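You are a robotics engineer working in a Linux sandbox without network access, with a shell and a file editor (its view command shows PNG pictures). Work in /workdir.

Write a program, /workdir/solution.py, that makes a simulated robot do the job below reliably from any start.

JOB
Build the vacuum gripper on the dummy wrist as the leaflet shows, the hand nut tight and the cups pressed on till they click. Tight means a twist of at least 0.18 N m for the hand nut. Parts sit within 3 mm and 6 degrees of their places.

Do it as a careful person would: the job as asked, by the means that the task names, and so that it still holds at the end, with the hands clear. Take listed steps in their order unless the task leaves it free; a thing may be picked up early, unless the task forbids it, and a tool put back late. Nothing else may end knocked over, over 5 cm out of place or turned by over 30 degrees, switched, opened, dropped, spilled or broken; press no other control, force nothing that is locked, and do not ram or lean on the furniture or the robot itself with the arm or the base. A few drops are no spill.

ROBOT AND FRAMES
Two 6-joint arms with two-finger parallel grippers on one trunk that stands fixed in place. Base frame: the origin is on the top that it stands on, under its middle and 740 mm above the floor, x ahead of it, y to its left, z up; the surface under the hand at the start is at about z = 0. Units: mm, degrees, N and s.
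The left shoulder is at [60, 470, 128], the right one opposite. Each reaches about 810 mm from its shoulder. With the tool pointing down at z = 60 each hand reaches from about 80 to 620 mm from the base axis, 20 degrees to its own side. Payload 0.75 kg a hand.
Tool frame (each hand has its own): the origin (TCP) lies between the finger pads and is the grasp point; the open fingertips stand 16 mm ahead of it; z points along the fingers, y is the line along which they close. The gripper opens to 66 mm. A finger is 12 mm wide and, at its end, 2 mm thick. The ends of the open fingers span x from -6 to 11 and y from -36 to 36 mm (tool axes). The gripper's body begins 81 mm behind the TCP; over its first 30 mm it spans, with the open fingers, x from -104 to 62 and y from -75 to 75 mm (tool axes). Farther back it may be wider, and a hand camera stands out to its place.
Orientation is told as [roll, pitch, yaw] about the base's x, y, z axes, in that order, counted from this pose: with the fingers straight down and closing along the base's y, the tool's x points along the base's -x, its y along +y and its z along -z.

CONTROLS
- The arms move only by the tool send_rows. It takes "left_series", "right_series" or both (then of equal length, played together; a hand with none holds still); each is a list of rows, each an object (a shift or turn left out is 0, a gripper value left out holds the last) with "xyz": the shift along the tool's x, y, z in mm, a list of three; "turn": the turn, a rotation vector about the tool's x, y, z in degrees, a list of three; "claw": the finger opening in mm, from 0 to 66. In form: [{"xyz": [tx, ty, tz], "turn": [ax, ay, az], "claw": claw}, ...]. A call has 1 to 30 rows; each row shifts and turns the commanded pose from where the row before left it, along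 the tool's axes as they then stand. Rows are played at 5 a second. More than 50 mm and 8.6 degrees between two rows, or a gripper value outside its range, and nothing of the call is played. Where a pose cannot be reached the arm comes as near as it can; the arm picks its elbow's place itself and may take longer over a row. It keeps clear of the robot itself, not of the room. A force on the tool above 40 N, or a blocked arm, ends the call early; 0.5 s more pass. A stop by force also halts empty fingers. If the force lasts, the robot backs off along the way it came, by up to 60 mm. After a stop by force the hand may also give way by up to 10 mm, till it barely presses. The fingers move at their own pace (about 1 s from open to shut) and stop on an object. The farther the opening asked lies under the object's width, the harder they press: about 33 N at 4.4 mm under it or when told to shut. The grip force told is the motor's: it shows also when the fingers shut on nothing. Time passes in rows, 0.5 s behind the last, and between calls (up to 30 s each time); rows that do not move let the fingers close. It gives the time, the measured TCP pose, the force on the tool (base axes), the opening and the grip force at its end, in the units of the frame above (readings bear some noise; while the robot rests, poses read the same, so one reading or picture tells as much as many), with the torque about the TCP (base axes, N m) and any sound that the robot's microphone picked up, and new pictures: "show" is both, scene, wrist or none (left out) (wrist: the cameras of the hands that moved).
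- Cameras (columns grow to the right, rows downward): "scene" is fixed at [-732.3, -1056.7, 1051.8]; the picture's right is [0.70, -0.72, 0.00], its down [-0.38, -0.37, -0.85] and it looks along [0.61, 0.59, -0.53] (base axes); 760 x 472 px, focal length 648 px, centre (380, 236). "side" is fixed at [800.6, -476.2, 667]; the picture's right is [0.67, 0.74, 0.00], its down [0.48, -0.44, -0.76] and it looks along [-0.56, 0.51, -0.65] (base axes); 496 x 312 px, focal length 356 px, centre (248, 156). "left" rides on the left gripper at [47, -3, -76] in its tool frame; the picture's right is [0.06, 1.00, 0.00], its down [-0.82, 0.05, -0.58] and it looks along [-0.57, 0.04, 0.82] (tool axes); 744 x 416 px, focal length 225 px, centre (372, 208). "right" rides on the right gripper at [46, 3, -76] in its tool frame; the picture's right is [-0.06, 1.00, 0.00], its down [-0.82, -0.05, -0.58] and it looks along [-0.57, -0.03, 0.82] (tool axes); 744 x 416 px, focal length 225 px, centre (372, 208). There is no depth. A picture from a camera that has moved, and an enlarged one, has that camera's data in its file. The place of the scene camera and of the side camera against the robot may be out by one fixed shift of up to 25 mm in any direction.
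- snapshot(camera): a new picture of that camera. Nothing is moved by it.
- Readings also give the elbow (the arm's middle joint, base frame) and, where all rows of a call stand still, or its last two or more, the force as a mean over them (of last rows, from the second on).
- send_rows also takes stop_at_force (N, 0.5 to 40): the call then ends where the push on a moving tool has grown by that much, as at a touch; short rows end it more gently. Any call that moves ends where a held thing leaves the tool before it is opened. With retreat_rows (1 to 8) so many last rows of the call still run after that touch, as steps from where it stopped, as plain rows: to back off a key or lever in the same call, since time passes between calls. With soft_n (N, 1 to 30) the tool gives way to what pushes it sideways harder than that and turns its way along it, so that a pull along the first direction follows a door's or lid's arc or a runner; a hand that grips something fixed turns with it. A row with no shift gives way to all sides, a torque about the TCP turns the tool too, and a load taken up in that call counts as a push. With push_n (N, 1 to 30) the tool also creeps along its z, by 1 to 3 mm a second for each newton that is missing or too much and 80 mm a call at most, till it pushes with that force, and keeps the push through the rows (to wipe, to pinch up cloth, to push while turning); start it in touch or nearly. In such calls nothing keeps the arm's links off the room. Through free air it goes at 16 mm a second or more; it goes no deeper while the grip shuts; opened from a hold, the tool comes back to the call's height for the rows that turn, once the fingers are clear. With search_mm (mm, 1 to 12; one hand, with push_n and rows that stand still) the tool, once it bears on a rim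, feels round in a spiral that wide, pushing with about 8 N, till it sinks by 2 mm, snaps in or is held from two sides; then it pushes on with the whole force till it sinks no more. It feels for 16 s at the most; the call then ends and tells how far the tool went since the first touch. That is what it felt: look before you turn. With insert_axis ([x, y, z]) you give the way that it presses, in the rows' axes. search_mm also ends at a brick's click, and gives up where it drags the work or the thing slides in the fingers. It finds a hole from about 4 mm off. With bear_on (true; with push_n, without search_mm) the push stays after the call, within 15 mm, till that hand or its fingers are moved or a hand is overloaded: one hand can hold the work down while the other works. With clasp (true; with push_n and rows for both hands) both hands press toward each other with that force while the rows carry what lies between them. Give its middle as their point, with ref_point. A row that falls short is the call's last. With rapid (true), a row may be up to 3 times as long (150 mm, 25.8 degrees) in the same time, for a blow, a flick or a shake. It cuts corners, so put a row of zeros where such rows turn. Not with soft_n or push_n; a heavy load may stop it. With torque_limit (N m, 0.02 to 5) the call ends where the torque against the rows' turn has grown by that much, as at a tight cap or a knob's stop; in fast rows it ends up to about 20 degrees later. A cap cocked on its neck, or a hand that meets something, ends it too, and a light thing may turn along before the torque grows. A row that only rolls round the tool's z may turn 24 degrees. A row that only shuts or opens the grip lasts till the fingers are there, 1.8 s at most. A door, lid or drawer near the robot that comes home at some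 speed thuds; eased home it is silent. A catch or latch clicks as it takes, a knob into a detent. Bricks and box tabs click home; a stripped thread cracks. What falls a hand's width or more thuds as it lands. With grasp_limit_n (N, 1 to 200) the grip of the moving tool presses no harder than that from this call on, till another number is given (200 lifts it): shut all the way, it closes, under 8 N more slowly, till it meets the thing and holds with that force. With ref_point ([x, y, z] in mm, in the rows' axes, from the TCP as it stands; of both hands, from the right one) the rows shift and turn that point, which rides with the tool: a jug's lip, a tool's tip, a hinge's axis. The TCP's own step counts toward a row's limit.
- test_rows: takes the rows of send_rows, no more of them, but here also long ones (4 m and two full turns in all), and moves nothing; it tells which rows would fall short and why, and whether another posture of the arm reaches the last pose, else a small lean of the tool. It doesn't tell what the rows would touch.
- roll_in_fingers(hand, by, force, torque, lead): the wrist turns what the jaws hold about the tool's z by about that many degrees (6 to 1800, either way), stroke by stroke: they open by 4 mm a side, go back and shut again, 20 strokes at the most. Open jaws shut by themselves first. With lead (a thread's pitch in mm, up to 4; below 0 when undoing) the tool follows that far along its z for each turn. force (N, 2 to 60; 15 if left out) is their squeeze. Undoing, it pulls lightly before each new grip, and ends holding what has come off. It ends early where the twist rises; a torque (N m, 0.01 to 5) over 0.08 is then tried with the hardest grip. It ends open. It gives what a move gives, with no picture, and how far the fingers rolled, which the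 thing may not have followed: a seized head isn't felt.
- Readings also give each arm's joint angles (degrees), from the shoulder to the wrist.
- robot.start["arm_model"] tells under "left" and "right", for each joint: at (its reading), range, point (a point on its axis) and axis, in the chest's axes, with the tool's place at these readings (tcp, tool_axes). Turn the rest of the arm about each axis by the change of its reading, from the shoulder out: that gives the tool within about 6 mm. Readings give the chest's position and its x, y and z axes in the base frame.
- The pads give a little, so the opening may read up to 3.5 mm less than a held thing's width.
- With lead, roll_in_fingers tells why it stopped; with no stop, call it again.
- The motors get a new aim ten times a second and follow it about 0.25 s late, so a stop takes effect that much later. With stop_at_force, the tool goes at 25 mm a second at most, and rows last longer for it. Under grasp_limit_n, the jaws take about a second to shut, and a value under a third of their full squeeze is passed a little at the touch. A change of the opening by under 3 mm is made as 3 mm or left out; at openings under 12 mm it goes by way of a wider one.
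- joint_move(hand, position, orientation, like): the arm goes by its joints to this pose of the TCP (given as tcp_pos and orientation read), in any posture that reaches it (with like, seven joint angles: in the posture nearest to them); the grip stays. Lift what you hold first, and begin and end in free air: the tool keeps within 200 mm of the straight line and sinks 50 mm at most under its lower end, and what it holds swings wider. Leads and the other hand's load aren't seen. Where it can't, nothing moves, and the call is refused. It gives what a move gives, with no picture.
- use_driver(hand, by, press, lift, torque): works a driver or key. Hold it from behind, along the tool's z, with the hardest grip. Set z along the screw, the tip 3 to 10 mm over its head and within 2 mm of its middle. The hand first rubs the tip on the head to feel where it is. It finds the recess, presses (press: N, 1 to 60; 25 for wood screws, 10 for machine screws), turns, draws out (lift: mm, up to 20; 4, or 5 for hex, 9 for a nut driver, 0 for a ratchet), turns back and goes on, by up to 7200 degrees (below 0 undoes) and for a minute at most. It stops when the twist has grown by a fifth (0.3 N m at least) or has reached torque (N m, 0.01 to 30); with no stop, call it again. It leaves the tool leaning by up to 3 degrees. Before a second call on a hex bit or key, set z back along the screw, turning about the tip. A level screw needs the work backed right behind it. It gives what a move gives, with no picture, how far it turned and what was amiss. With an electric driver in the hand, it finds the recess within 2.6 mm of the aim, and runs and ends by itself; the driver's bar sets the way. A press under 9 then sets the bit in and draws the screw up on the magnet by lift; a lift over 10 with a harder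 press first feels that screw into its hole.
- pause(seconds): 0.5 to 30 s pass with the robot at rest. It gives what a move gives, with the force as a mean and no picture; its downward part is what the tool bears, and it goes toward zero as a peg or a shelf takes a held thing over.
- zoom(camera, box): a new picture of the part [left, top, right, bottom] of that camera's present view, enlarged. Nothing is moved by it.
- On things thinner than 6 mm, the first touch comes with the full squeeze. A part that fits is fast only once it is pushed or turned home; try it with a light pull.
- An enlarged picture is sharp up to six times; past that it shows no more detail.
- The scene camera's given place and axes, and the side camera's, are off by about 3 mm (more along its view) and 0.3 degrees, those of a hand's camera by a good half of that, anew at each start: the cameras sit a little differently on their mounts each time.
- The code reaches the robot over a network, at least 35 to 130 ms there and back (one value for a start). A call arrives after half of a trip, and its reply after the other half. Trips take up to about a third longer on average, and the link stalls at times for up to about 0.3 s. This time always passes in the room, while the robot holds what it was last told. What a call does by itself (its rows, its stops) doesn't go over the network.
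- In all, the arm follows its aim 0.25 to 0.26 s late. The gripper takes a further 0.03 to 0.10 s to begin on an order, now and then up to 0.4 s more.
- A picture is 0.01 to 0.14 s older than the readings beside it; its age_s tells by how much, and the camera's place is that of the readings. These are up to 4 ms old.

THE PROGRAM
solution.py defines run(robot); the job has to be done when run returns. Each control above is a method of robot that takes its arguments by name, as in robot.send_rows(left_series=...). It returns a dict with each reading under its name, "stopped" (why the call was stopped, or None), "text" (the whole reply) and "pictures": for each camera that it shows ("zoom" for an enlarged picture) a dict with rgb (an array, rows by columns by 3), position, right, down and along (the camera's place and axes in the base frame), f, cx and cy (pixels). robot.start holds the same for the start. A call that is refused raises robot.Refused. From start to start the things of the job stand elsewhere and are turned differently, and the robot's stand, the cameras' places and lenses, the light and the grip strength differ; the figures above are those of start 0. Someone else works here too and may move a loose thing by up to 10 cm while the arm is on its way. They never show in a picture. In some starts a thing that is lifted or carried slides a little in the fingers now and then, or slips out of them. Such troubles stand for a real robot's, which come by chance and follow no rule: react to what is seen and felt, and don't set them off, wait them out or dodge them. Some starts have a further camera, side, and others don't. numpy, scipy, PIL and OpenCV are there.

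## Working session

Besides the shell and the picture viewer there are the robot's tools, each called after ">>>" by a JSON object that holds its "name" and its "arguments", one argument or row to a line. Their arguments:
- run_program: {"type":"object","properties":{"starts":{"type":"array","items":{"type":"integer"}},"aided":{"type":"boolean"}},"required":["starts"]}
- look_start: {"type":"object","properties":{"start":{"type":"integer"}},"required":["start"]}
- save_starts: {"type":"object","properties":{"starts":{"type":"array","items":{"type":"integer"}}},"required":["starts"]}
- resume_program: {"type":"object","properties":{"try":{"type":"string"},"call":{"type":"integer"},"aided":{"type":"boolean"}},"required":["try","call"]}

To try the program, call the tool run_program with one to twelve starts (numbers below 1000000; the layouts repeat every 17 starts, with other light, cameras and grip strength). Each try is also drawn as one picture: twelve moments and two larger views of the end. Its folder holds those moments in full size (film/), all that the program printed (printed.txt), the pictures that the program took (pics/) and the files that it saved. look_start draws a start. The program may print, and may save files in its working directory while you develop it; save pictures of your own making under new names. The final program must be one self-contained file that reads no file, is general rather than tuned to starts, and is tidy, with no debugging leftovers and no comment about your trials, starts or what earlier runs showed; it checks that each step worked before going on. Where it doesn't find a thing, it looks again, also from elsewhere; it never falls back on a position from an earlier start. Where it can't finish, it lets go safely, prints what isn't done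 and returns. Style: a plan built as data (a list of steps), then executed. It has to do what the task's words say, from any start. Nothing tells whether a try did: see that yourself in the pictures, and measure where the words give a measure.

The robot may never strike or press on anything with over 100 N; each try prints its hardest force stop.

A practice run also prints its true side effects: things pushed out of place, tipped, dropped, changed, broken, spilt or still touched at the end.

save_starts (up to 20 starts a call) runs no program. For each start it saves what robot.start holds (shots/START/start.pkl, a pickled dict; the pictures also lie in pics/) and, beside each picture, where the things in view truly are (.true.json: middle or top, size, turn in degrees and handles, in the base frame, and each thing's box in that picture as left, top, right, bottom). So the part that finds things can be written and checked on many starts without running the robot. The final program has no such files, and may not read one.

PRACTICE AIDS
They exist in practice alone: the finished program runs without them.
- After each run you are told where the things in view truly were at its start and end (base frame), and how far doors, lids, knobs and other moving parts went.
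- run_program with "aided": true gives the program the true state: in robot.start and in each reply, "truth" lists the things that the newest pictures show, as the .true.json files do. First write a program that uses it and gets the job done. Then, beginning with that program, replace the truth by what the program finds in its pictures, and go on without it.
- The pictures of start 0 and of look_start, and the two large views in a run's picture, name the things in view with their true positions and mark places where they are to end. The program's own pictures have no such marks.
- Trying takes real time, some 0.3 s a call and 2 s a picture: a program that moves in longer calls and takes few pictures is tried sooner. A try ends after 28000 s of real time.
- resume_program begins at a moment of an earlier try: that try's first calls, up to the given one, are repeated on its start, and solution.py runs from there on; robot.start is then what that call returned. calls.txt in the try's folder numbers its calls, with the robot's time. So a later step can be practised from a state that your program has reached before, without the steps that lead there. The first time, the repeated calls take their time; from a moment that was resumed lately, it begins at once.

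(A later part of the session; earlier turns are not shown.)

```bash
    def sight_seated(self, arm, kind, x):
        """The pose of a part that was let go at its place, or None."""
        for stance, reach in ((None, 5), ((30, 200, 0, 10), 15), ((30, 200, 80, 10), 15), ((30, 200, -80, 10), 15)):
            if stance is None or self.hover(arm, self.seat(kind, x)[:3, 3], *stance):
                X = self.seat(kind, x)
                view = arm.look(apply(X, kind.shape.cloud), reach + 7)
                guesses = [shift(z=z) @ X for z in np.arange(0, kind.lift if stance else 1, 8)]
                fit = locate(view, kind.shape, guesses, reach, (3, 3, 5, 3, 3, 3), [arm.hand(), self.build()])
                if fit.score > GOOD_FIT:
                    return fit.X
        return None
EOF
cat > dev/p7_job.py <<'EOF'


# ---------------------------------------------------------------- the job

ORDER = ([(ADAPTER, 0.0), (MANIFOLD, 0.0)] + [(STEM, x) for x in SOCKETS] + [(STRIP, 0.0), (NUT, 0.0)]
         + [(CUP, x) for x in SOCKETS])
LEANS = (0, 10, 20, 28, 36)
ROLL_END = 155.0
TIGHT = 0.32

Move = collections.namedtuple("Move", "thing arm pick place cost room")


def still(rows):
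    return [{}] * rows


class Job(Bench):

    # ------------------------------------------------------------ choosing a grip

    def best_hold(self, arm, kind, X, grip, cloud, rise):
        """The cheapest hand pose for a part at X that can go straight up by rise: cost, room, pose."""
        options, wound = [], -ROLL_END if kind is NUT else 0
        for spin in range(0, 360, 15 if kind.round and not lies(X) else 180):
            T = X @ turn(z=spin) @ grip
            low, high = posture(arm.side, T), posture(arm.side, shift(z=rise) @ T)
            if low is not None and high is not None and tilt_of(T) > 115:
                stretch = max(42 - min(low[2], high[2]), 0) + max(20 - min(low[4], high[4]), 0)
                options.append((0.15 * stretch + 0.03 * abs(low[3]) + 0.006 * abs(low[5] - wound), T))
        best = (math.inf, -math.inf, None)
        cloud = cloud[np.abs(cloud - X[:3, 3] - 100 * UP).max(1) < 300]
        for cost, T in sorted(options, key=lambda option: option[0]):
            if cost > best[0]:
                break
            room = math.inf
            for P in climb(arm.side, T, 24.0):
                room = min(room, clearance(P, kind.opening, cloud))
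                if room < 1:
                    break
            cost += 0.06 * max(14 - room, 0) ** 2
            if room >= 1 and cost < best[0]:
                best = cost, room, T
        return best

    def plan_move(self, thing, X, rise=20.0, mounted=None, leans=LEANS):
        """The cheapest arm and grip that take a thing from where it is to X, or None."""
        kind, best = thing.kind, None
        cloud = self.obstacles(thing, mounted)
        above = apply(inv(thing.X), cloud[cloud[:, 2] > thing.cloud[:, 2].max()])
        if thing.upright and kind.shape.distance(above * (1, 1, 0.05)) < 1:
            return None
        tilts = tilt_of(thing.X), tilt_of(X)
        if max(tilts) > 30:
            leans = [np.mean(tilts) + more for more in (0, -5, 5, -10, 10)]
        for lean, sign, arm in itertools.product(leans, (1, -1), self.arms):
            slants = [abs(tilt - lean) for tilt in tilts]
            depth, cost = min(kind.deepest(thing.X, slants[0]), kind.deepest(X, slants[1])), 0.025 * sum(slants)
            if depth < 0.5 or lean == 0 > sign or best and cost > best.cost:
                continue
            grip = kind.grip(sign * lean, depth)
            taking, room, pick = self.best_hold(arm, kind, thing.X, grip, cloud, 20)
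            if pick is None or best and cost + taking > best.cost:
                continue
            putting, _, place = self.best_hold(arm, kind, X, grip, cloud, rise)
            if place is not None and not (best and cost + taking + putting > best.cost):
                best = Move(thing, arm, pick, place, cost + taking + putting, room)
        return best

    def plan_mount(self, thing, x, mounted=None):
        kind = thing.kind
        if not thing.upright:
            return None
        return self.plan_move(thing, self.seat(kind, x), kind.lift + 16, mounted, (0,) if kind is NUT else LEANS)

    def choose(self, kind, x):
        """The best loose part for this place; looks for one, or stands one up within reach, if need be."""
        for _ in range(5):
            loose = [thing for thing in self.things if thing.kind is kind]
            moves = [move for move in (self.plan_mount(thing, x) for thing in loose) if move]
            if moves:
                return min(moves, key=lambda move: move.cost)
            if not loose:
                self.survey((kind,))
            elif not any(self.move_aside(thing, x) for thing in loose):
                self.make_room(loose[0])
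        raise Trouble("no %s was found within reach" % kind.name)

    # ------------------------------------------------------------ taking a part and putting it down

    def take(self, move):
        arm, thing, kind = move.arm, move.thing, move.thing.kind
        in_hand = inv(move.pick) @ thing.X
        self.use(arm)
        arm.claw(kind.opening)
        self.travel(arm, raised(arm.side, move.pick, thing.cloud[:, 2].max() - move.pick[2, 3] + FINGERTIP + 22))
        was = thing.middle
        there = self.recheck(arm, thing)
        if not there or np.linalg.norm(thing.middle - was) > 6 + move.room / 2:
            if not there:
                self.things.remove(thing)
                self.look_round(arm, kind, was)
            raise Trouble("the %s is no longer where it was" % kind.name)
        grip = thing.X @ inv(in_hand)
        over = raised(arm.side, grip, arm.T[2, 3] - grip[2, 3] - 8)
        arm.follow(arm.line(over) + arm.line(shift(z=10) @ grip, 8.0, over))
        arm.sink(grip, (4, 0))
        arm.settle(grip, in_hand @ shift(z=kind.grip_z), (1.5, 1.5, 1.2, 1.2, 2.0), 2)
        arm.held, arm.in_hand = thing, inv(arm.T) @ thing.X
        self.things.remove(thing)
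        arm.claw(0)
        if not self.grips(arm):
            raise Trouble("the %s was not gripped" % kind.name)
        arm.rise(15)

    def grips(self, arm):
        kind = arm.held.kind
        return (0.45 if kind is CUP else 0.7) * kind.width - 2 < arm.gap < kind.width + 2

    def tool_for(self, arm, X, like):
        """The tool pose that brings the held part to X, spun about the part's axis to be near the pose like."""
        spin = yaw_of(inv(X) @ like @ arm.in_hand)
        return X @ turn(z=spin if arm.held.kind.round else 180 * round(spin / 180)) @ inv(arm.in_hand)

    def let_go(self, arm, rise):
        arm.claw(arm.held.kind.opening)
        arm.held = None
        arm.rise(rise)

    def set_down(self, arm, X, place):
        """Stand the held part on the table at X."""
        thing = arm.held
        self.travel(arm, raised(arm.side, place, 30))
        self.sight_held(arm)
        goal = self.tool_for(arm, X, place)
        arm.sink(goal, (10, 3))
        arm.settle(goal, arm.in_hand, (4, 4, 1, 1, 3), 2)
        arm.sink(goal, (-2,))
        thing.X = shift(*(arm.T @ arm.in_hand - X)[:2, 3]) @ X
        self.things.append(thing)
        arm.rest()
        self.let_go(arm, thing.cloud[:, 2].max() + 15)
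        if not self.recheck(arm, thing):
            self.things.remove(thing)
            self.look_round(arm, thing.kind, thing.middle)

    def bare_spots(self, thing):
        """Places on the table with room for this thing, the handiest first."""
        cloud = self.obstacles(thing, ORDER)
        spots = np.array(list(itertools.product(range(120, 421, 20), range(-360, 361, 20))), float)
        room = cKDTree(cloud[cloud[:, 2] < 150, :2]).query(spots)[0] - thing.kind.size[0] / 2
        cost = (np.linalg.norm(spots - thing.X[:2, 3], axis=1) + 8 * np.maximum(60 - room, 0)
                + np.linalg.norm(spots - self.reckoning.wrist()[:2, 3], axis=1))
        return [spots[k] for k in np.argsort(cost) if room[k] > min(25, room.max() - 5)]

    def move_aside(self, thing, x):
        """Move a part to a bare spot, and upright or one step nearer to that, so that it can go on to its place."""
        kind, spots = thing.kind, self.bare_spots(thing)
        goals = [standing(*spot, yaw_of(thing.X)) for spot in spots[:120:3] if tilt_of(thing.X) < 150]
        if not thing.upright:
            goals = goals[::3] + [standing(*spot, yaw) @ kind.rests[1] for spot in spots[:90:9] for yaw in range(0, 360, 45)]
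        for X in goals:
            move = self.plan_move(thing, X)
            if move is None:
                continue
            was, thing.X = thing.X, X
            if thing.upright:
                onward = self.plan_mount(thing, x, ORDER[:ORDER.index((kind, x))])
            else:
                onward = self.plan_move(thing, standing(*thing.middle[:2]))
            thing.X = was
            if onward and onward.room > (10 if kind.round and not lies(X) else 2):
                self.take(move)
                self.set_down(move.arm, X, move.place)
                return True
        return False

    def next_place(self, thing):
        """The nearest of the free places for this kind of part."""
        free = [x for kind, x in ORDER if kind is thing.kind and (kind, x) not in self.mounted]
        return min(free, key=lambda x: np.linalg.norm(self.seat(thing.kind, x)[:3, 3] - thing.middle))

    def make_room(self, thing):
        """Move the nearest small neighbour away from a part that the hand cannot get at."""
        near = sorted((t for t in self.things if t.kind.round and t is not thing),
                      key=lambda t: thing.kind.shape.distance(apply(inv(thing.X), t.cloud)))
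        if not any(self.move_aside(t, self.next_place(t)) for t in near[:2]):
            self.things.remove(thing)
            raise Trouble("the %s cannot be reached" % thing.kind.name)

    def clear_site(self):
        """Move away the small parts that the build would come to overhang or crowd."""
        def in_the_way(thing):
            along, across, _ = np.abs(apply(inv(self.reckoning.wrist()), thing.cloud)).min(0)
            return thing.kind.round and along < 125 and across < 32

        for _ in range(8):
            if not any(self.move_aside(t, self.next_place(t)) for t in self.things[:] if in_the_way(t)):
                return

    # ------------------------------------------------------------ fitting a part

    def height(self, arm, goal):
        """How far the held part is above its seat."""
        return (arm.T @ arm.in_hand)[2, 3] - (goal @ arm.in_hand)[2, 3]

    def line_up(self, move, x):
        """Bring the part just over its first touch, by sight; the tool's pose with the part seated."""
        arm, kind = move.arm, move.thing.kind
        view_from = shift(z=kind.lift + 16) @ self.tool_for(arm, self.seat(kind, x), move.place)
        if not kind.round:
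            aside = self.reckoning.wrist()[:3, 1] * (kind.width / 2 + 38)
            view_from = shift(*aside * -np.sign(aside[0])) @ view_from
        self.travel(arm, raised(arm.side, view_from, 0))
        self.sight_held(arm)
        shape, X = self.build()
        X = self.sight_build(arm, arm.look(apply(X, shape.cloud[np.abs(shape.cloud[:, 0] - x) < 60]), 8))
        if X is None:
            X = self.reckoning.wrist()
        entry = apply(X, (x, 0, kind.seat + kind.lift))
        goal = self.tool_for(arm, standing(*entry[:2], yaw_of(X), entry[2] - kind.lift), move.place)
        arm.slide(shift(z=kind.lift + 16) @ goal)
        arm.sink(goal, (kind.lift + 8, kind.lift + 3))
        arm.settle(goal, arm.in_hand, (0.8, 0.8, 1.0, 1.0, 0.7))
        return goal

    def slip_on(self, arm, goal, play):
        """Lower the part lightly, and feel for the hole where it stops; whether it came within play of its seat."""
        def high():
            return self.height(arm, goal) > play

        arm.press(4, still(14))
        if high():
            arm.press(9, still(3), search_mm=3)
        if high() and not arm.held.kind.round and self.height(arm, goal) < arm.held.kind.lift - 6:
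            up = arm.T[:3, :3].T @ UP
            arm.press(7, [{"turn": (up * a).tolist()} for a in [0.5] * 6 + [-0.5] * 12 + [0.5] * 6 + [0] * 6])
        return not high()

    def click_on(self, arm, goal):
        """Push the held cup harder and harder till it clicks or the fingers slide."""
        for force in (16, 22, 27):
            if arm.heard or self.height(arm, goal) < -4:
                return
            arm.press(force, still(10))

    def press_cup(self, arm, X):
        """Press on a cup that sits on its stem with the fingertips, till it clicks."""
        tip = shift(CUP.pad, 0, FINGERTIP)
        goal = pose(arm.T[:3, :3], apply(X, (0, 0, CUP.size[2]))) @ inv(tip)
        arm.claw(12)
        arm.slide(shift(z=16) @ goal)
        arm.sink(goal, (9, 4))
        for force in (6, 18, 24, 30):
            if not arm.heard:
                arm.press(force, still(12))
        arm.rise(30)
        arm.claw(CUP.opening)

    def start_nut(self, arm, goal, feel):
        """Set the nut on the stud and give it a first turn; whether it then holds against a light pull."""
        arm.press(4, still(3 if feel else 12), **({"search_mm": 2} if feel else {}))
        arm.sink(arm.T, (-4,))
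        arm.roll(ROLL_END)
        before = self.height(arm, goal)
        arm.slide(shift(z=7) @ arm.T, 2.0, free=False)
        held = self.height(arm, goal) - before < 4
        arm.rest()
        return held

    def tighten(self, arm, goal):
        """Run the nut down stroke by stroke, then turn on in small steps till it is tight."""
        snug = False
        for _ in range(16):
            arm.claw(NUT.width + 10)
            arm.roll(-ROLL_END)
            there = pose(arm.T[:3, :3], goal[:3, 3])
            if apart(there, arm.T)[0] > 2.5:
                arm.slide(there, 3.0)
            arm.claw(0)
            if not self.grips(arm):
                raise Trouble("the hand nut came off the stud")
            if snug or arm.roll(ROLL_END, 16.0, torque_limit=0.12):
                for _ in range(15):
                    if arm.aim[5] < ROLL_END + 10:
                        arm.roll(arm.aim[5] + 3)
                    if arm.twisting() > TIGHT:
                        return
            snug = arm.twisting() > 0.12
        raise Trouble("the hand nut does not get tight")

    def mount(self, kind, x):
        """Take a part, fit it at its place, let go and see that it sits."""
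        move = self.choose(kind, x)
        arm = move.arm
        self.take(move)
        for attempt in range(6):
            goal = self.line_up(move, x)
            arm.heard = ""
            if self.start_nut(arm, goal, attempt % 2) if kind is NUT else self.slip_on(arm, goal, 3.5 if kind is CUP else 2.5):
                break
            arm.rise(kind.lift + 18 - self.height(arm, goal))
        else:
            raise Trouble("the %s does not go on" % kind.name)
        if kind is NUT:
            self.tighten(arm, goal)
            arm.rest()
        if kind is CUP:
            self.click_on(arm, goal)
        self.let_go(arm, kind.size[2] + 20)
        X = self.sight_seated(arm, kind, x)
        if X is not None and kind is CUP and not arm.heard:
            self.press_cup(arm, X)
        if X is None:
            raise Trouble("the %s is not at its place" % kind.name)
        part = Thing(kind, X)
        if np.linalg.norm(part.middle - Thing(kind, self.seat(kind, x)).middle) > 4.5 or tilt_of(X) > 5 or kind is CUP and not arm.heard:
            self.things.append(part)
            raise Trouble("the %s does not sit right" % kind.name)
        self.mounted.append((kind, x))

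    # ------------------------------------------------------------ after trouble

    def recover(self):
        """Get the working hand empty and clear."""
        arm = self.busy
        if arm is None:
            return
        arm.rest()
        thing = arm.held
        if thing is not None and self.grips(arm):
            arm.rise(max(CARRY_HEIGHT - 30 - arm.T[2, 3], 5))
            grip = inv(arm.in_hand)
            for spot in self.bare_spots(thing)[:200:3]:
                X = standing(*spot, yaw_of(thing.X))
                place = self.best_hold(arm, thing.kind, X, grip, self.obstacles(), 30)[2]
                if place is not None:
                    return self.set_down(arm, X, place)
        if thing is not None:
            at = arm.T[:3, 3]
            self.let_go(arm, max(CARRY_HEIGHT - 30 - at[2], 5))
            self.look_round(arm, thing.kind, at)

    def clear_hands(self):
        for arm in sorted(self.arms, key=lambda a: a is not self.busy):
            self.park(arm)


Step = collections.namedtuple("Step", "name action arguments")

PLAN = ([Step("find the dummy wrist", Job.calibrate, ()),
         Step("find the leaflet", Job.find_leaflet, ()),
         Step("find the parts", Job.survey, ()),
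         Step("clear the site", Job.clear_site, ())]
        + [Step("fit the %s" % kind.name + (" at %+.0f mm" % x if x else ""), Job.mount, (kind, x)) for kind, x in ORDER]
        + [Step("clear the hands", Job.clear_hands, ())])


def carry_out(job, step, tries=6):
    """Do a step, starting it afresh after trouble; whether it got done."""
    troubled = False
    for _ in range(tries):
        try:
            if troubled:
                job.recover()
            step.action(job, *step.arguments)
            return True
        except (Trouble, job.robot.Refused) as trouble:
            print("%s: %s" % (step.name, trouble))
            troubled = True
    return False


def run(robot):
    job = Job(robot)
    for number, step in enumerate(PLAN):
        if not carry_out(job, step):
            carry_out(job, Step("let go", Job.recover, ()), 2)
            carry_out(job, PLAN[-1], 2)
            print("Not done:", "; ".join(left.name for left in PLAN[number:-1]))
            return
    print("The vacuum gripper is built.")
EOF
python3 - <<'EOF'
p='/workdir/dev/dbg.py'; s=open(p).read()
s=s.replace("mounted=[(k.name,x,z) for k,x,z in job.mounted]","mounted=[(k.name,x) for k,x in job.mounted]").replace("job.mounted=[(BYNAME[k],x,z) for k,x,z in st['mounted']]","job.mounted=[(BYNAME[m[0]],m[1]) for m in st['mounted']]")
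s=s.replace("'lean',m.lean,","'slant %.0f %.0f'%(180-tilt_of(m.pick),180-tilt_of(m.place)),")
old=s[s.index("_feel=Arm.feel"):]
new='''_press=Arm.press
def press(s,*a,**k):
    F=s.in_hand if s.held else shift(0,0,FINGERTIP); T=s.T; rest=s.rest; seen=[]
    def r(): seen.append((s.T,s.force)); rest()
    s.rest=r
    try: _press(s,*a,**k)
    finally: del s.rest
    U,f=seen[0]; note('   pressed',((U@F)-(T@F))[:3,3].round(1),'at',xyz(U@F),'F',f,'gap',s.gap,'rest',((s.T@F)-(U@F))[:3,3].round(1),s.force)
Arm.press=press
_roll=Arm.roll
def roll(s,*a,**k):
    r=_roll(s,*a,**k); note('   roll q6 %.0f'%s.q[5],r,'tw %.2f'%s.twisting(),xyz(s.T@s.in_hand),'gap',s.gap); return r
Arm.roll=roll
_carry_out=carry_out
def carry_out(job,step,*a):
    save(job,step.name.replace('fit the ','').replace(' mm','').replace(' at ','').replace(' ','_')); return _carry_out(job,step,*a)
_print=print
def print(*a): note('PRINT',*a); _print(f'[{CALLS[0]}]',*a)
_run=run
def run(robot):
    robot=Counting(robot)
    try: _run(robot)
    except Exception as e: note(traceback.format_exc()); print('EXC',repr(e))
    finish(robot)
def run_from(robot,path,first):
    robot=Counting(robot); job=restore(robot,pickle.load(open('/workdir/runs/'+path,'rb')))
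    try:
        for step in PLAN[next(i for i,s in enumerate(PLAN) if first in s.name):]:
            if not carry_out(job,step): break
    except Exception as e: note(traceback.format_exc()); print('EXC',repr(e))
    finish(robot)
'''
s=s.replace(old,new).replace("if k not in('robot','reckoning','held','reply','picture')","if k not in('robot','reckoning','held','reply','picture','rest')")
s=s.replace("job.arms.append(a)\n","job.arms.append(a); a.reply=robot.start\n")
s=s.replace("if extra or name not in('send_rows','joint_move') or len(k)>1:","if extra or name not in('send_rows','joint_move') or (len(k)>1 and name!='joint_move'):")
open(p,'w').write(s)
EOF
dev/build.sh dev/dbg.py; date
```

```text
1676 solution.py
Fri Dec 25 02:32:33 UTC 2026
```

>>> {"name": "run_program", "arguments": {
  "starts": [0,2,9,15]
}}

```text
start 0: the program crashed; ended at 0 s after 0 calls; force stops 0; side effects: none; picture: runs/025_start0/film.png
truly, at the start (base frame, mm): wrist adapter middle [412.0, 288.0, 8.0], turned 140.0 degrees; vacuum manifold middle [181.0, 36.0, 11.0], turned -58.0 degrees; cup stem middle [300.0, 116.0, 26.0], turned 91.0 degrees; cup stem middle [419.0, -260.0, 26.0], turned 11.0 degrees; cup stem middle [460.0, 18.0, 26.0], turned 150.0 degrees; cup stem middle [419.0, -360.0, 26.0], turned 84.0 degrees; clamp strip middle [328.0, 343.0, 18.0], turned -94.0 degrees; hand nut middle [201.0, 388.0, 9.0], turned -151.0 degrees; suction cup middle [430.0, 71.0, 12.0], turned 102.0 degrees; suction cup middle [140.0, -189.0, 12.0], turned -1.0 degrees; suction cup middle [362.0, -39.0, 12.0], turned -64.0 degrees; suction cup middle [433.0, -138.0, 12.0], turned -120.0 degrees; stem holder middle [355.0, -205.0, 9.0], turned -90.0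 degrees; strip rest middle [328.0, 343.0, 7.0], turned -94.0 degrees; leaflet middle [600.0, 106.0, 133.0], turned -92.0 degrees
truly, at the end (base frame, mm): wrist adapter middle [412.0, 288.0, 8.0], turned 140.0 degrees; vacuum manifold middle [181.0, 36.0, 11.0], turned -58.0 degrees; cup stem middle [300.0, 116.0, 26.0], turned 91.0 degrees; cup stem middle [419.0, -260.0, 26.0], turned 11.0 degrees; cup stem middle [460.0, 18.0, 26.0], turned 150.0 degrees; cup stem middle [419.0, -360.0, 26.0], turned 84.0 degrees; clamp strip middle [328.0, 343.0, 18.0], turned -94.0 degrees; hand nut middle [201.0, 388.0, 9.0], turned -151.0 degrees; suction cup middle [430.0, 71.0, 12.0], turned 102.0 degrees; suction cup middle [140.0, -189.0, 12.0], turned -1.0 degrees; suction cup middle [362.0, -39.0, 12.0], turned -64.0 degrees; suction cup middle [433.0, -138.0, 12.0], turned -120.0 degrees; stem holder middle [355.0, -205.0, 9.0], turned -90.0 degrees; strip rest middle [328.0, 343.0, 7.0], turned -94.0 degrees; leaflet middle [600.0, 106.0, 133.0], turned -92.0 degrees
Traceback (most recent call last):
  File "solution.py", line 1667, in run
    try: _run(robot)
         ~~~~^^^^^^^
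  File "solution.py", line 1569, in run
    if not carry_out(job, step):
           ~~~~~~~~~^^^^^^^^^^^
  File "solution.py", line 1661, in carry_out
    save(job,step.name.replace('fit the ','').replace(' mm','').replace(' at ','').replace(' ','_')); return _carry_out(job,step,*a)
    ~~~~^^^^^^^^^^^^^^^^^^^^^^^^^^^^^^^^^^^^^^^^^^^^^^^^^^^^^^^^^^^^^^^^^^^^^^^^^^^^^^^^^^^^^^^^^^^^
  File "solution.py", line 1627, in save
    pickle.dump(st,open(f'state_{name}.pkl','wb')); note('STATE',name)
                                                    ~~~~^^^^^^^^^^^^^^
  File "solution.py", line 1581, in note
    def note(*a): print(f'[{CALLS[0]}]',*a,file=_LOG)
                  ~~~~~^^^^^^^^^^^^^^^^^^^^^^^^^^^^^^
TypeError: print() got an unexpected keyword argument 'file'

During handling of the above exception, another exception occurred:

Traceback (most recent call last):
  File "solution.py", line 1668, in run
    except Exception as e: note(traceback.format_exc()); print('EXC',repr(e))
                           ~~~~^^^^^^^^^^^^^^^^^^^^^^^^
  File "solution.py", line 1581, in note
    def note(*a): print(f'[{CALLS[0]}]',*a,file=_LOG)
                  ~~~~~^^^^^^^^^^^^^^^^^^^^^^^^^^^^^^
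TypeError: print() got an unexpected keyword argument 'file'

start 2: the program crashed; ended at 0 s after 0 calls; force stops 0; side effects: none; picture: runs/025_start2/film.png
truly, at the start (base frame, mm): wrist adapter middle [121.0, 72.0, 8.0], turned -54.0 degrees; vacuum manifold middle [356.0, 200.0, 11.0], turned 94.0 degrees; cup stem middle [351.0, -248.0, 26.0], turned -167.0 degrees; cup stem middle [341.0, -153.0, 26.0], turned 10.0 degrees; cup stem middle [236.0, -284.0, 26.0], turned 100.0 degrees; cup stem middle [293.0, -218.0, 26.0], turned -45.0 degrees; clamp strip middle [235.0, 229.0, 18.0], turned -122.0 degrees; hand nut middle [135.0, -89.0, 9.0], turned 50.0 degrees; suction cup middle [190.0, -353.0, 12.0], turned -88.0 degrees; suction cup middle [115.0, -299.0, 12.0], turned -136.0 degrees; suction cup middle [435.0, -238.0, 12.0], turned 32.0 degrees; suction cup middle [210.0, -224.0, 12.0], turned -55.0 degrees; stem holder middle [305.0, -355.0, 9.0], turned -90.0 degrees; leaflet middle [575.0, -163.0, 133.0], turned -90.0 degrees; strip rest middle [235.0, 229.0, 7.0], turned -122.0 degrees
truly, at the end (base frame, mm): wrist adapter middle [121.0, 72.0, 8.0], turned -54.0 degrees; vacuum manifold middle [356.0, 200.0, 11.0], turned 94.0 degrees; cup stem middle [351.0, -248.0, 26.0], turned -167.0 degrees; cup stem middle [341.0, -153.0, 26.0], turned 10.0 degrees; cup stem middle [236.0, -284.0, 26.0], turned 100.0 degrees; cup stem middle [293.0, -218.0, 26.0], turned -45.0 degrees; clamp strip middle [235.0, 229.0, 18.0], turned -122.0 degrees; hand nut middle [135.0, -89.0, 9.0], turned 50.0 degrees; suction cup middle [190.0, -353.0, 12.0], turned -88.0 degrees; suction cup middle [115.0, -299.0, 12.0], turned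 -136.0 degrees; suction cup middle [435.0, -238.0, 12.0], turned 32.0 degrees; suction cup middle [210.0, -224.0, 12.0], turned -55.0 degrees; stem holder middle [305.0, -355.0, 9.0], turned -90.0 degrees; leaflet middle [575.0, -163.0, 133.0], turned -90.0 degrees; strip rest middle [235.0, 229.0, 7.0], turned -122.0 degrees
Traceback (most recent call last):
  File "solution.py", line 1667, in run
    try: _run(robot)
         ~~~~^^^^^^^
  File "solution.py", line 1569, in run
    if not carry_out(job, step):
           ~~~~~~~~~^^^^^^^^^^^
  File "solution.py", line 1661, in carry_out
    save(job,step.name.replace('fit the ','').replace(' mm','').replace(' at ','').replace(' ','_')); return _carry_out(job,step,*a)
    ~~~~^^^^^^^^^^^^^^^^^^^^^^^^^^^^^^^^^^^^^^^^^^^^^^^^^^^^^^^^^^^^^^^^^^^^^^^^^^^^^^^^^^^^^^^^^^^^
  File "solution.py", line 1627, in save
    pickle.dump(st,open(f'state_{name}.pkl','wb')); note('STATE',name)
                                                    ~~~~^^^^^^^^^^^^^^
  File "solution.py", line 1581, in note
    def note(*a): print(f'[{CALLS[0]}]',*a,file=_LOG)
                  ~~~~~^^^^^^^^^^^^^^^^^^^^^^^^^^^^^^
TypeError: print() got an unexpected keyword argument 'file'

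During handling of the above exception, another exception occurred:

Traceback (most recent call last):
  File "solution.py", line 1668, in run
    except Exception as e: note(traceback.format_exc()); print('EXC',repr(e))
                           ~~~~^^^^^^^^^^^^^^^^^^^^^^^^
  File "solution.py", line 1581, in note
    def note(*a): print(f'[{CALLS[0]}]',*a,file=_LOG)
                  ~~~~~^^^^^^^^^^^^^^^^^^^^^^^^^^^^^^
TypeError: print() got an unexpected keyword argument 'file'

start 9: the program crashed; ended at 0 s after 0 calls; force stops 0; side effects: none; picture: runs/025_start9/film.png
truly, at the start (base frame, mm): wrist adapter middle [102.0, 24.0, 8.0], turned -162.0 degrees; vacuum manifold middle [323.0, 257.0, 11.0], turned -100.0 degrees; cup stem middle [283.0, -78.0, 26.0], turned -34.0 degrees; cup stem middle [368.0, -298.0, 26.0], turned -45.0 degrees; cup stem middle [166.0, 124.0, 26.0], turned 25.0 degrees; cup stem middle [125.0, -264.0, 26.0], turned -23.0 degrees; clamp strip middle [164.0, 263.0, 18.0], turned -56.0 degrees; hand nut middle [369.0, 95.0, 9.0], turned 14.0 degrees; suction cup middle [220.0, -208.0, 12.0], turned -27.0 degrees; suction cup middle [361.0, 27.0, 12.0], turned -103.0 degrees; suction cup middle [391.0, -37.0, 12.0], turned -145.0 degrees; suction cup middle [386.0, -386.0, 12.0], turned -65.0 degrees; stem holder middle [305.0, -205.0, 9.0], turned -90.0 degrees; leaflet middle [580.0, 29.0, 133.0], turned -103.0 degrees; strip rest middle [164.0, 263.0, 7.0], turned -56.0 degrees
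truly, at the end (base frame, mm): wrist adapter middle [102.0, 24.0, 8.0], turned -162.0 degrees; vacuum manifold middle [323.0, 257.0, 11.0], turned -100.0 degrees; cup stem middle [283.0, -78.0, 26.0], turned -34.0 degrees; cup stem middle [368.0, -298.0, 26.0], turned -45.0 degrees; cup stem middle [166.0, 124.0, 26.0], turned 25.0 degrees; cup stem middle [125.0, -264.0, 26.0], turned -23.0 degrees; clamp strip middle [164.0, 263.0, 18.0], turned -56.0 degrees; hand nut middle [369.0, 95.0, 9.0], turned 14.0 degrees; suction cup middle [220.0, -208.0, 12.0], turned -27.0 degrees; suction cup middle [361.0, 27.0, 12.0], turned -103.0 degrees; suction cup middle [391.0, -37.0, 12.0], turned -145.0 degrees; suction cup middle [386.0, -386.0, 12.0], turned -65.0 degrees; stem holder middle [305.0, -205.0, 9.0], turned -90.0 degrees; leaflet middle [580.0, 29.0, 133.0], turned -103.0 degrees; strip rest middle [164.0, 263.0, 7.0], turned -56.0 degrees
Traceback (most recent call last):
  File "solution.py", line 1667, in run
    try: _run(robot)
         ~~~~^^^^^^^
  File "solution.py", line 1569, in run
    if not carry_out(job, step):
           ~~~~~~~~~^^^^^^^^^^^
  File "solution.py", line 1661, in carry_out
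    save(job,step.name.replace('fit the ','').replace(' mm','').replace(' at ','').replace(' ','_')); return _carry_out(job,step,*a)
    ~~~~^^^^^^^^^^^^^^^^^^^^^^^^^^^^^^^^^^^^^^^^^^^^^^^^^^^^^^^^^^^^^^^^^^^^^^^^^^^^^^^^^^^^^^^^^^^^
  File "solution.py", line 1627, in save
    pickle.dump(st,open(f'state_{name}.pkl','wb')); note('STATE',name)
                                                    ~~~~^^^^^^^^^^^^^^
  File "solution.py", line 1581, in note
    def note(*a): print(f'[{CALLS[0]}]',*a,file=_LOG)
                  ~~~~~^^^^^^^^^^^^^^^^^^^^^^^^^^^^^^
TypeError: print() got an unexpected keyword argument 'file'

During handling of the above exception, another exception occurred:

Traceback (most recent call last):
  File "solution.py", line 1668, in run
    except Exception as e: note(traceback.format_exc()); print('EXC',repr(e))
                           ~~~~^^^^^^^^^^^^^^^^^^^^^^^^
  File "solution.py", line 1581, in note
    def note(*a): print(f'[{CALLS[0]}]',*a,file=_LOG)
                  ~~~~~^^^^^^^^^^^^^^^^^^^^^^^^^^^^^^
TypeError: print() got an unexpected keyword argument 'file'

start 15: the program crashed; ended at 0 s after 0 calls; force stops 0; side effects: none; picture: runs/025_start15/film.png
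truly, at the start (base frame, mm): wrist adapter middle [179.0, 100.0, 8.0], turned -179.0 degrees; vacuum manifold middle [350.0, 232.0, 11.0], turned -57.0 degrees; cup stem middle [349.0, -337.0, 26.0], turned -93.0 degrees; cup stem middle [164.0, -246.0, 26.0], turned -141.0 degrees; cup stem middle [401.0, 13.0, 26.0], turned 5.0 degrees; cup stem middle [159.0, -178.0, 7.0], turned -66.0 degrees; clamp strip middle [111.0, 227.0, 18.0], turned -87.0 degrees; hand nut middle [251.0, 79.0, 9.0], turned 120.0 degrees; suction cup middle [391.0, -108.0, 12.0], turned 0.0 degrees; suction cup middle [114.0, -272.0, 12.0], turned 175.0 degrees; suction cup middle [117.0, -42.0, 12.0], turned 120.0 degrees; suction cup middle [322.0, -250.0, 12.0], turned -49.0 degrees; stem holder middle [229.0, -231.0, 9.0], turned -96.0 degrees; leaflet middle [572.0, 26.0, 133.0], turned -80.0 degrees; strip rest middle [111.0, 227.0, 7.0], turned -87.0 degrees
truly, at the end (base frame, mm): wrist adapter middle [179.0, 100.0, 8.0], turned -179.0 degrees; vacuum manifold middle [350.0, 232.0, 11.0], turned -57.0 degrees; cup stem middle [349.0, -337.0, 26.0], turned -93.0 degrees; cup stem middle [164.0, -246.0, 26.0], turned -141.0 degrees; cup stem middle [401.0, 13.0, 26.0], turned 5.0 degrees; cup stem middle [159.0, -178.0, 7.0], turned -66.0 degrees; clamp strip middle [111.0, 227.0, 18.0], turned -87.0 degrees; hand nut middle [251.0, 79.0, 9.0], turned 120.0 degrees; suction cup middle [391.0, -108.0, 12.0], turned 0.0 degrees; suction cup middle [114.0, -272.0, 12.0], turned 175.0 degrees; suction cup middle [117.0, -42.0, 12.0], turned 120.0 degrees; suction cup middle [322.0, -250.0, 12.0], turned -49.0 degrees; stem holder middle [229.0, -231.0, 9.0], turned -96.0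 degrees; leaflet middle [572.0, 26.0, 133.0], turned -80.0 degrees; strip rest middle [111.0, 227.0, 7.0], turned -87.0 degrees
Traceback (most recent call last):
  File "solution.py", line 1667, in run
    try: _run(robot)
         ~~~~^^^^^^^
  File "solution.py", line 1569, in run
    if not carry_out(job, step):
           ~~~~~~~~~^^^^^^^^^^^
  File "solution.py", line 1661, in carry_out
    save(job,step.name.replace('fit the ','').replace(' mm','').replace(' at ','').replace(' ','_')); return _carry_out(job,step,*a)
    ~~~~^^^^^^^^^^^^^^^^^^^^^^^^^^^^^^^^^^^^^^^^^^^^^^^^^^^^^^^^^^^^^^^^^^^^^^^^^^^^^^^^^^^^^^^^^^^^
  File "solution.py", line 1627, in save
    pickle.dump(st,open(f'state_{name}.pkl','wb')); note('STATE',name)
                                                    ~~~~^^^^^^^^^^^^^^
  File "solution.py", line 1581, in note
    def note(*a): print(f'[{CALLS[0]}]',*a,file=_LOG)
                  ~~~~~^^^^^^^^^^^^^^^^^^^^^^^^^^^^^^
TypeError: print() got an unexpected keyword argument 'file'

During handling of the above exception, another exception occurred:

Traceback (most recent call last):
  File "solution.py", line 1668, in run
    except Exception as e: note(traceback.format_exc()); print('EXC',repr(e))
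                           ~~~~^^^^^^^^^^^^^^^^^^^^^^^^
  File "solution.py", line 1581, in note
    def note(*a): print(f'[{CALLS[0]}]',*a,file=_LOG)
                  ~~~~~^^^^^^^^^^^^^^^^^^^^^^^^^^^^^^
TypeError: print() got an unexpected keyword argument 'file'
```

```bash
cd /workdir && cat dev/dbg.py && cat dev/build.sh && wc -l dev/p*.py
```

```text
# ---- development only
import pickle,time,traceback,os
np.set_printoptions(precision=2,suppress=True,linewidth=200)
_LOG=open('log.txt','w',buffering=1); VIEWS=[]; CALLS=[0]
def note(*a): print(f'[{CALLS[0]}]',*a,file=_LOG)
class Counting:
    def __init__(s,robot,n=0): s._r=robot; s.start=robot.start; s.Refused=robot.Refused; CALLS[0]=n
    def __getattr__(s,name):
        f=getattr(s._r,name)
        def g(**k):
            r=f(**k); CALLS[0]+=1
            if name not in('zoom','snapshot'):
                extra=[l for l in r.get('text','').split('\n') if l and not l.startswith(('left','right','chest','time','truth','picture'))]
                extra+=[f'{a}: {b}' for a,b in r.items() if not a.startswith(('left','right','chest','time','truth','picture','text','stopped')) and not any(l.startswith(a) for l in extra)]
                if extra or name not in('send_rows','joint_move') or (len(k)>1 and name!='joint_move'):
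                    note('  ',name,{a:b for a,b in k.items() if 'series' not in a and a not in('position','orientation','insert_axis')},'t',r.get('time'),' / '.join(extra).replace('; the commanded pose is now the measured one',' [cmd=meas]'))
            return r
        return g
def xyz(X): return '(%.1f %.1f %.1f | %.1f tilt %.1f)'%(*X[:3,3],yaw_of(X),angle_between(X[:3,2],UP))
_look=Arm.look
def look(s,*a,**k):
    v=_look(s,*a,**k); v.n=CALLS[0]
    VIEWS.append(dict(n=CALLS[0],h=s.side,q=v.q,jpg=cv2.imencode('.webp',v.rgb,[cv2.IMWRITE_WEBP_QUALITY,101])[1],f=v.f,centre=v.centre,T=v.T,tool=s.T,gap=s.gap,fits=[])); v.rec=VIEWS[-1]
    return v
Arm.look=look
_locate=locate
def shape_name(sh):
    for k in KINDS+(WRIST,):
        if k.shape is sh or k.shape is getattr(sh,'shape',0): return k.name
    return 'leaflet' if sh is globals().get('LEAFLET') else 'build'
def locate(view,shape,guesses,*a,**k):
    f=_locate(view,shape,guesses,*a,**k); d=twist(inv(guesses[0])@f.X)
    note('   fit',shape_name(shape),'score %.2f n %d'%(f.score,f.count),xyz(f.X),'moved',d.round(1),'sd',None if f.covariance is None else np.sqrt(np.diag(f.covariance)).round(2))
    if hasattr(view,'rec'):
        others=a[2] if len(a)>2 else k.get('others',())
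        view.rec['fits'].append((shape_name(shape),f.score,inv(view.T)@f.X,seen_edges(view,shape,f.X,others,shape.step)[1].astype(np.float32)))
    return f
_observe=Reckoning.observe
def observe(s,arm,view,shape,fit,level=None):
    b=arm.T; ok=_observe(s,arm,view,shape,fit,level)
    note('   obs',arm.side,'ok' if ok else 'REJECTED','chi %.1f'%s.chi,'tool moved',(arm.T-b)[:3,3].round(1),'dq',s.offsets(arm.side).round(1),'cam',s.mount_shift(arm.side)[:3,3].round(1),'wrist',s.x[30:].round(1))
    return ok
Reckoning.observe=observe
def finish(robot):
    pickle.dump((robot.start.get('truth'),VIEWS),open('views.pkl','wb'))
BYNAME={k.name:k for k in KINDS+(REST,)}
def save(job,name):
    st=dict(n=CALLS[0],K=dict(job.reckoning.__dict__),things=[(t.kind.name,t.X) for t in job.things],mounted=[(k.name,x) for k,x in job.mounted],
      job={k:v for k,v in job.__dict__.items() if k not in('robot','reckoning','arms','things','mounted','busy')},busy=job.busy and job.busy.side,
      arms=[({k:v for k,v in a.__dict__.items() if k not in('robot','reckoning','held','reply','picture','rest')},a.held and (a.held.kind.name,a.held.X)) for a in job.arms])
    pickle.dump(st,open(f'state_{name}.pkl','wb')); note('STATE',name)
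def restore(robot,st):
    job=Job.__new__(Job); job.robot=robot; job.reckoning=Reckoning(); job.reckoning.__dict__.update(st['K']); job.__dict__.update(st['job'])
    job.things=[Thing(BYNAME[k],X) for k,X in st['things']]; job.mounted=[(BYNAME[m[0]],m[1]) for m in st['mounted']]; job.arms=[]
    for d,held in st['arms']:
        a=Arm.__new__(Arm); a.__dict__.update(d); a.robot,a.reckoning,a.held=robot,job.reckoning,held and Thing(BYNAME[held[0]],held[1]); job.arms.append(a); a.reply=robot.start
    job.busy=next((a for a in job.arms if a.side==st['busy']),None); CALLS[0]=st['n']
    return job
def where(arm,goal,frame,tag=''):
    A,B=goal@frame,arm.T@frame; d=np.r_[(B-A)[:3,3],rotvec(B[:3,:3]@A[:3,:3].T)]
    note('  ',tag,'off',d.round(2),'F',arm.force.round(1),'lag',(arm.q-arm.aim).round(2),'gap',arm.gap)
_take=Job.take
def take(s,m):
    note('TAKE',m.thing.kind.name,m.arm.side,'slant %.0f %.0f'%(180-tilt_of(m.pick),180-tilt_of(m.place)),'cost %.1f room %.1f'%(m.cost,m.room),xyz(m.thing.X),'q',inverse(m.arm.side,m.pick).round(0),inverse(m.arm.side,m.place).round(0)); _take(s,m); note('   gap',m.arm.gap)
Job.take=take
_settle=Arm.settle
def settle(s,goal,frame,*a,**k):
    n=CALLS[0]; r=_settle(s,goal,frame,*a,**k); where(s,goal,frame,'settled in %d'%(CALLS[0]-n)); return r
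Arm.settle=settle
_press=Arm.press
def press(s,*a,**k):
    F=s.in_hand if s.held else shift(0,0,FINGERTIP); T=s.T; rest=s.rest; seen=[]
    def r(): seen.append((s.T,s.force)); rest()
    s.rest=r
    try: _press(s,*a,**k)
    finally: del s.rest
    U,f=seen[0]; note('   pressed',((U@F)-(T@F))[:3,3].round(1),'at',xyz(U@F),'F',f,'gap',s.gap,'rest',((s.T@F)-(U@F))[:3,3].round(1),s.force)
Arm.press=press
_roll=Arm.roll
def roll(s,*a,**k):
    r=_roll(s,*a,**k); note('   roll q6 %.0f'%s.q[5],r,'tw %.2f'%s.twisting(),xyz(s.T@s.in_hand),'gap',s.gap); return r
Arm.roll=roll
_carry_out=carry_out
def carry_out(job,step,*a):
    save(job,step.name.replace('fit the ','').replace(' mm','').replace(' at ','').replace(' ','_')); return _carry_out(job,step,*a)
_print=print
def print(*a): note('PRINT',*a); _print(f'[{CALLS[0]}]',*a)
_run=run
def run(robot):
    robot=Counting(robot)
    try: _run(robot)
    except Exception as e: note(traceback.format_exc()); print('EXC',repr(e))
    finish(robot)
def run_from(robot,path,first):
    robot=Counting(robot); job=restore(robot,pickle.load(open('/workdir/runs/'+path,'rb')))
    try:
        for step in PLAN[next(i for i,s in enumerate(PLAN) if first in s.name):]:
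            if not carry_out(job,step): break
    except Exception as e: note(traceback.format_exc()); print('EXC',repr(e))
    finish(robot)
#!/bin/bash
# usage: build.sh [extra files]  -> solution.py
cd /workdir; cat dev/p[0-9]_*.py "$@" > solution.py; python3 -m py_compile solution.py && wc -l solution.py
  150 dev/p1_geom.py
  284 dev/p2_vision.py
  136 dev/p3_parts.py
  276 dev/p4_arm.py
   79 dev/p5_eyes.py
  267 dev/p6_job.py
  382 dev/p7_job.py
   16 dev/plot.py
 1590 total
```

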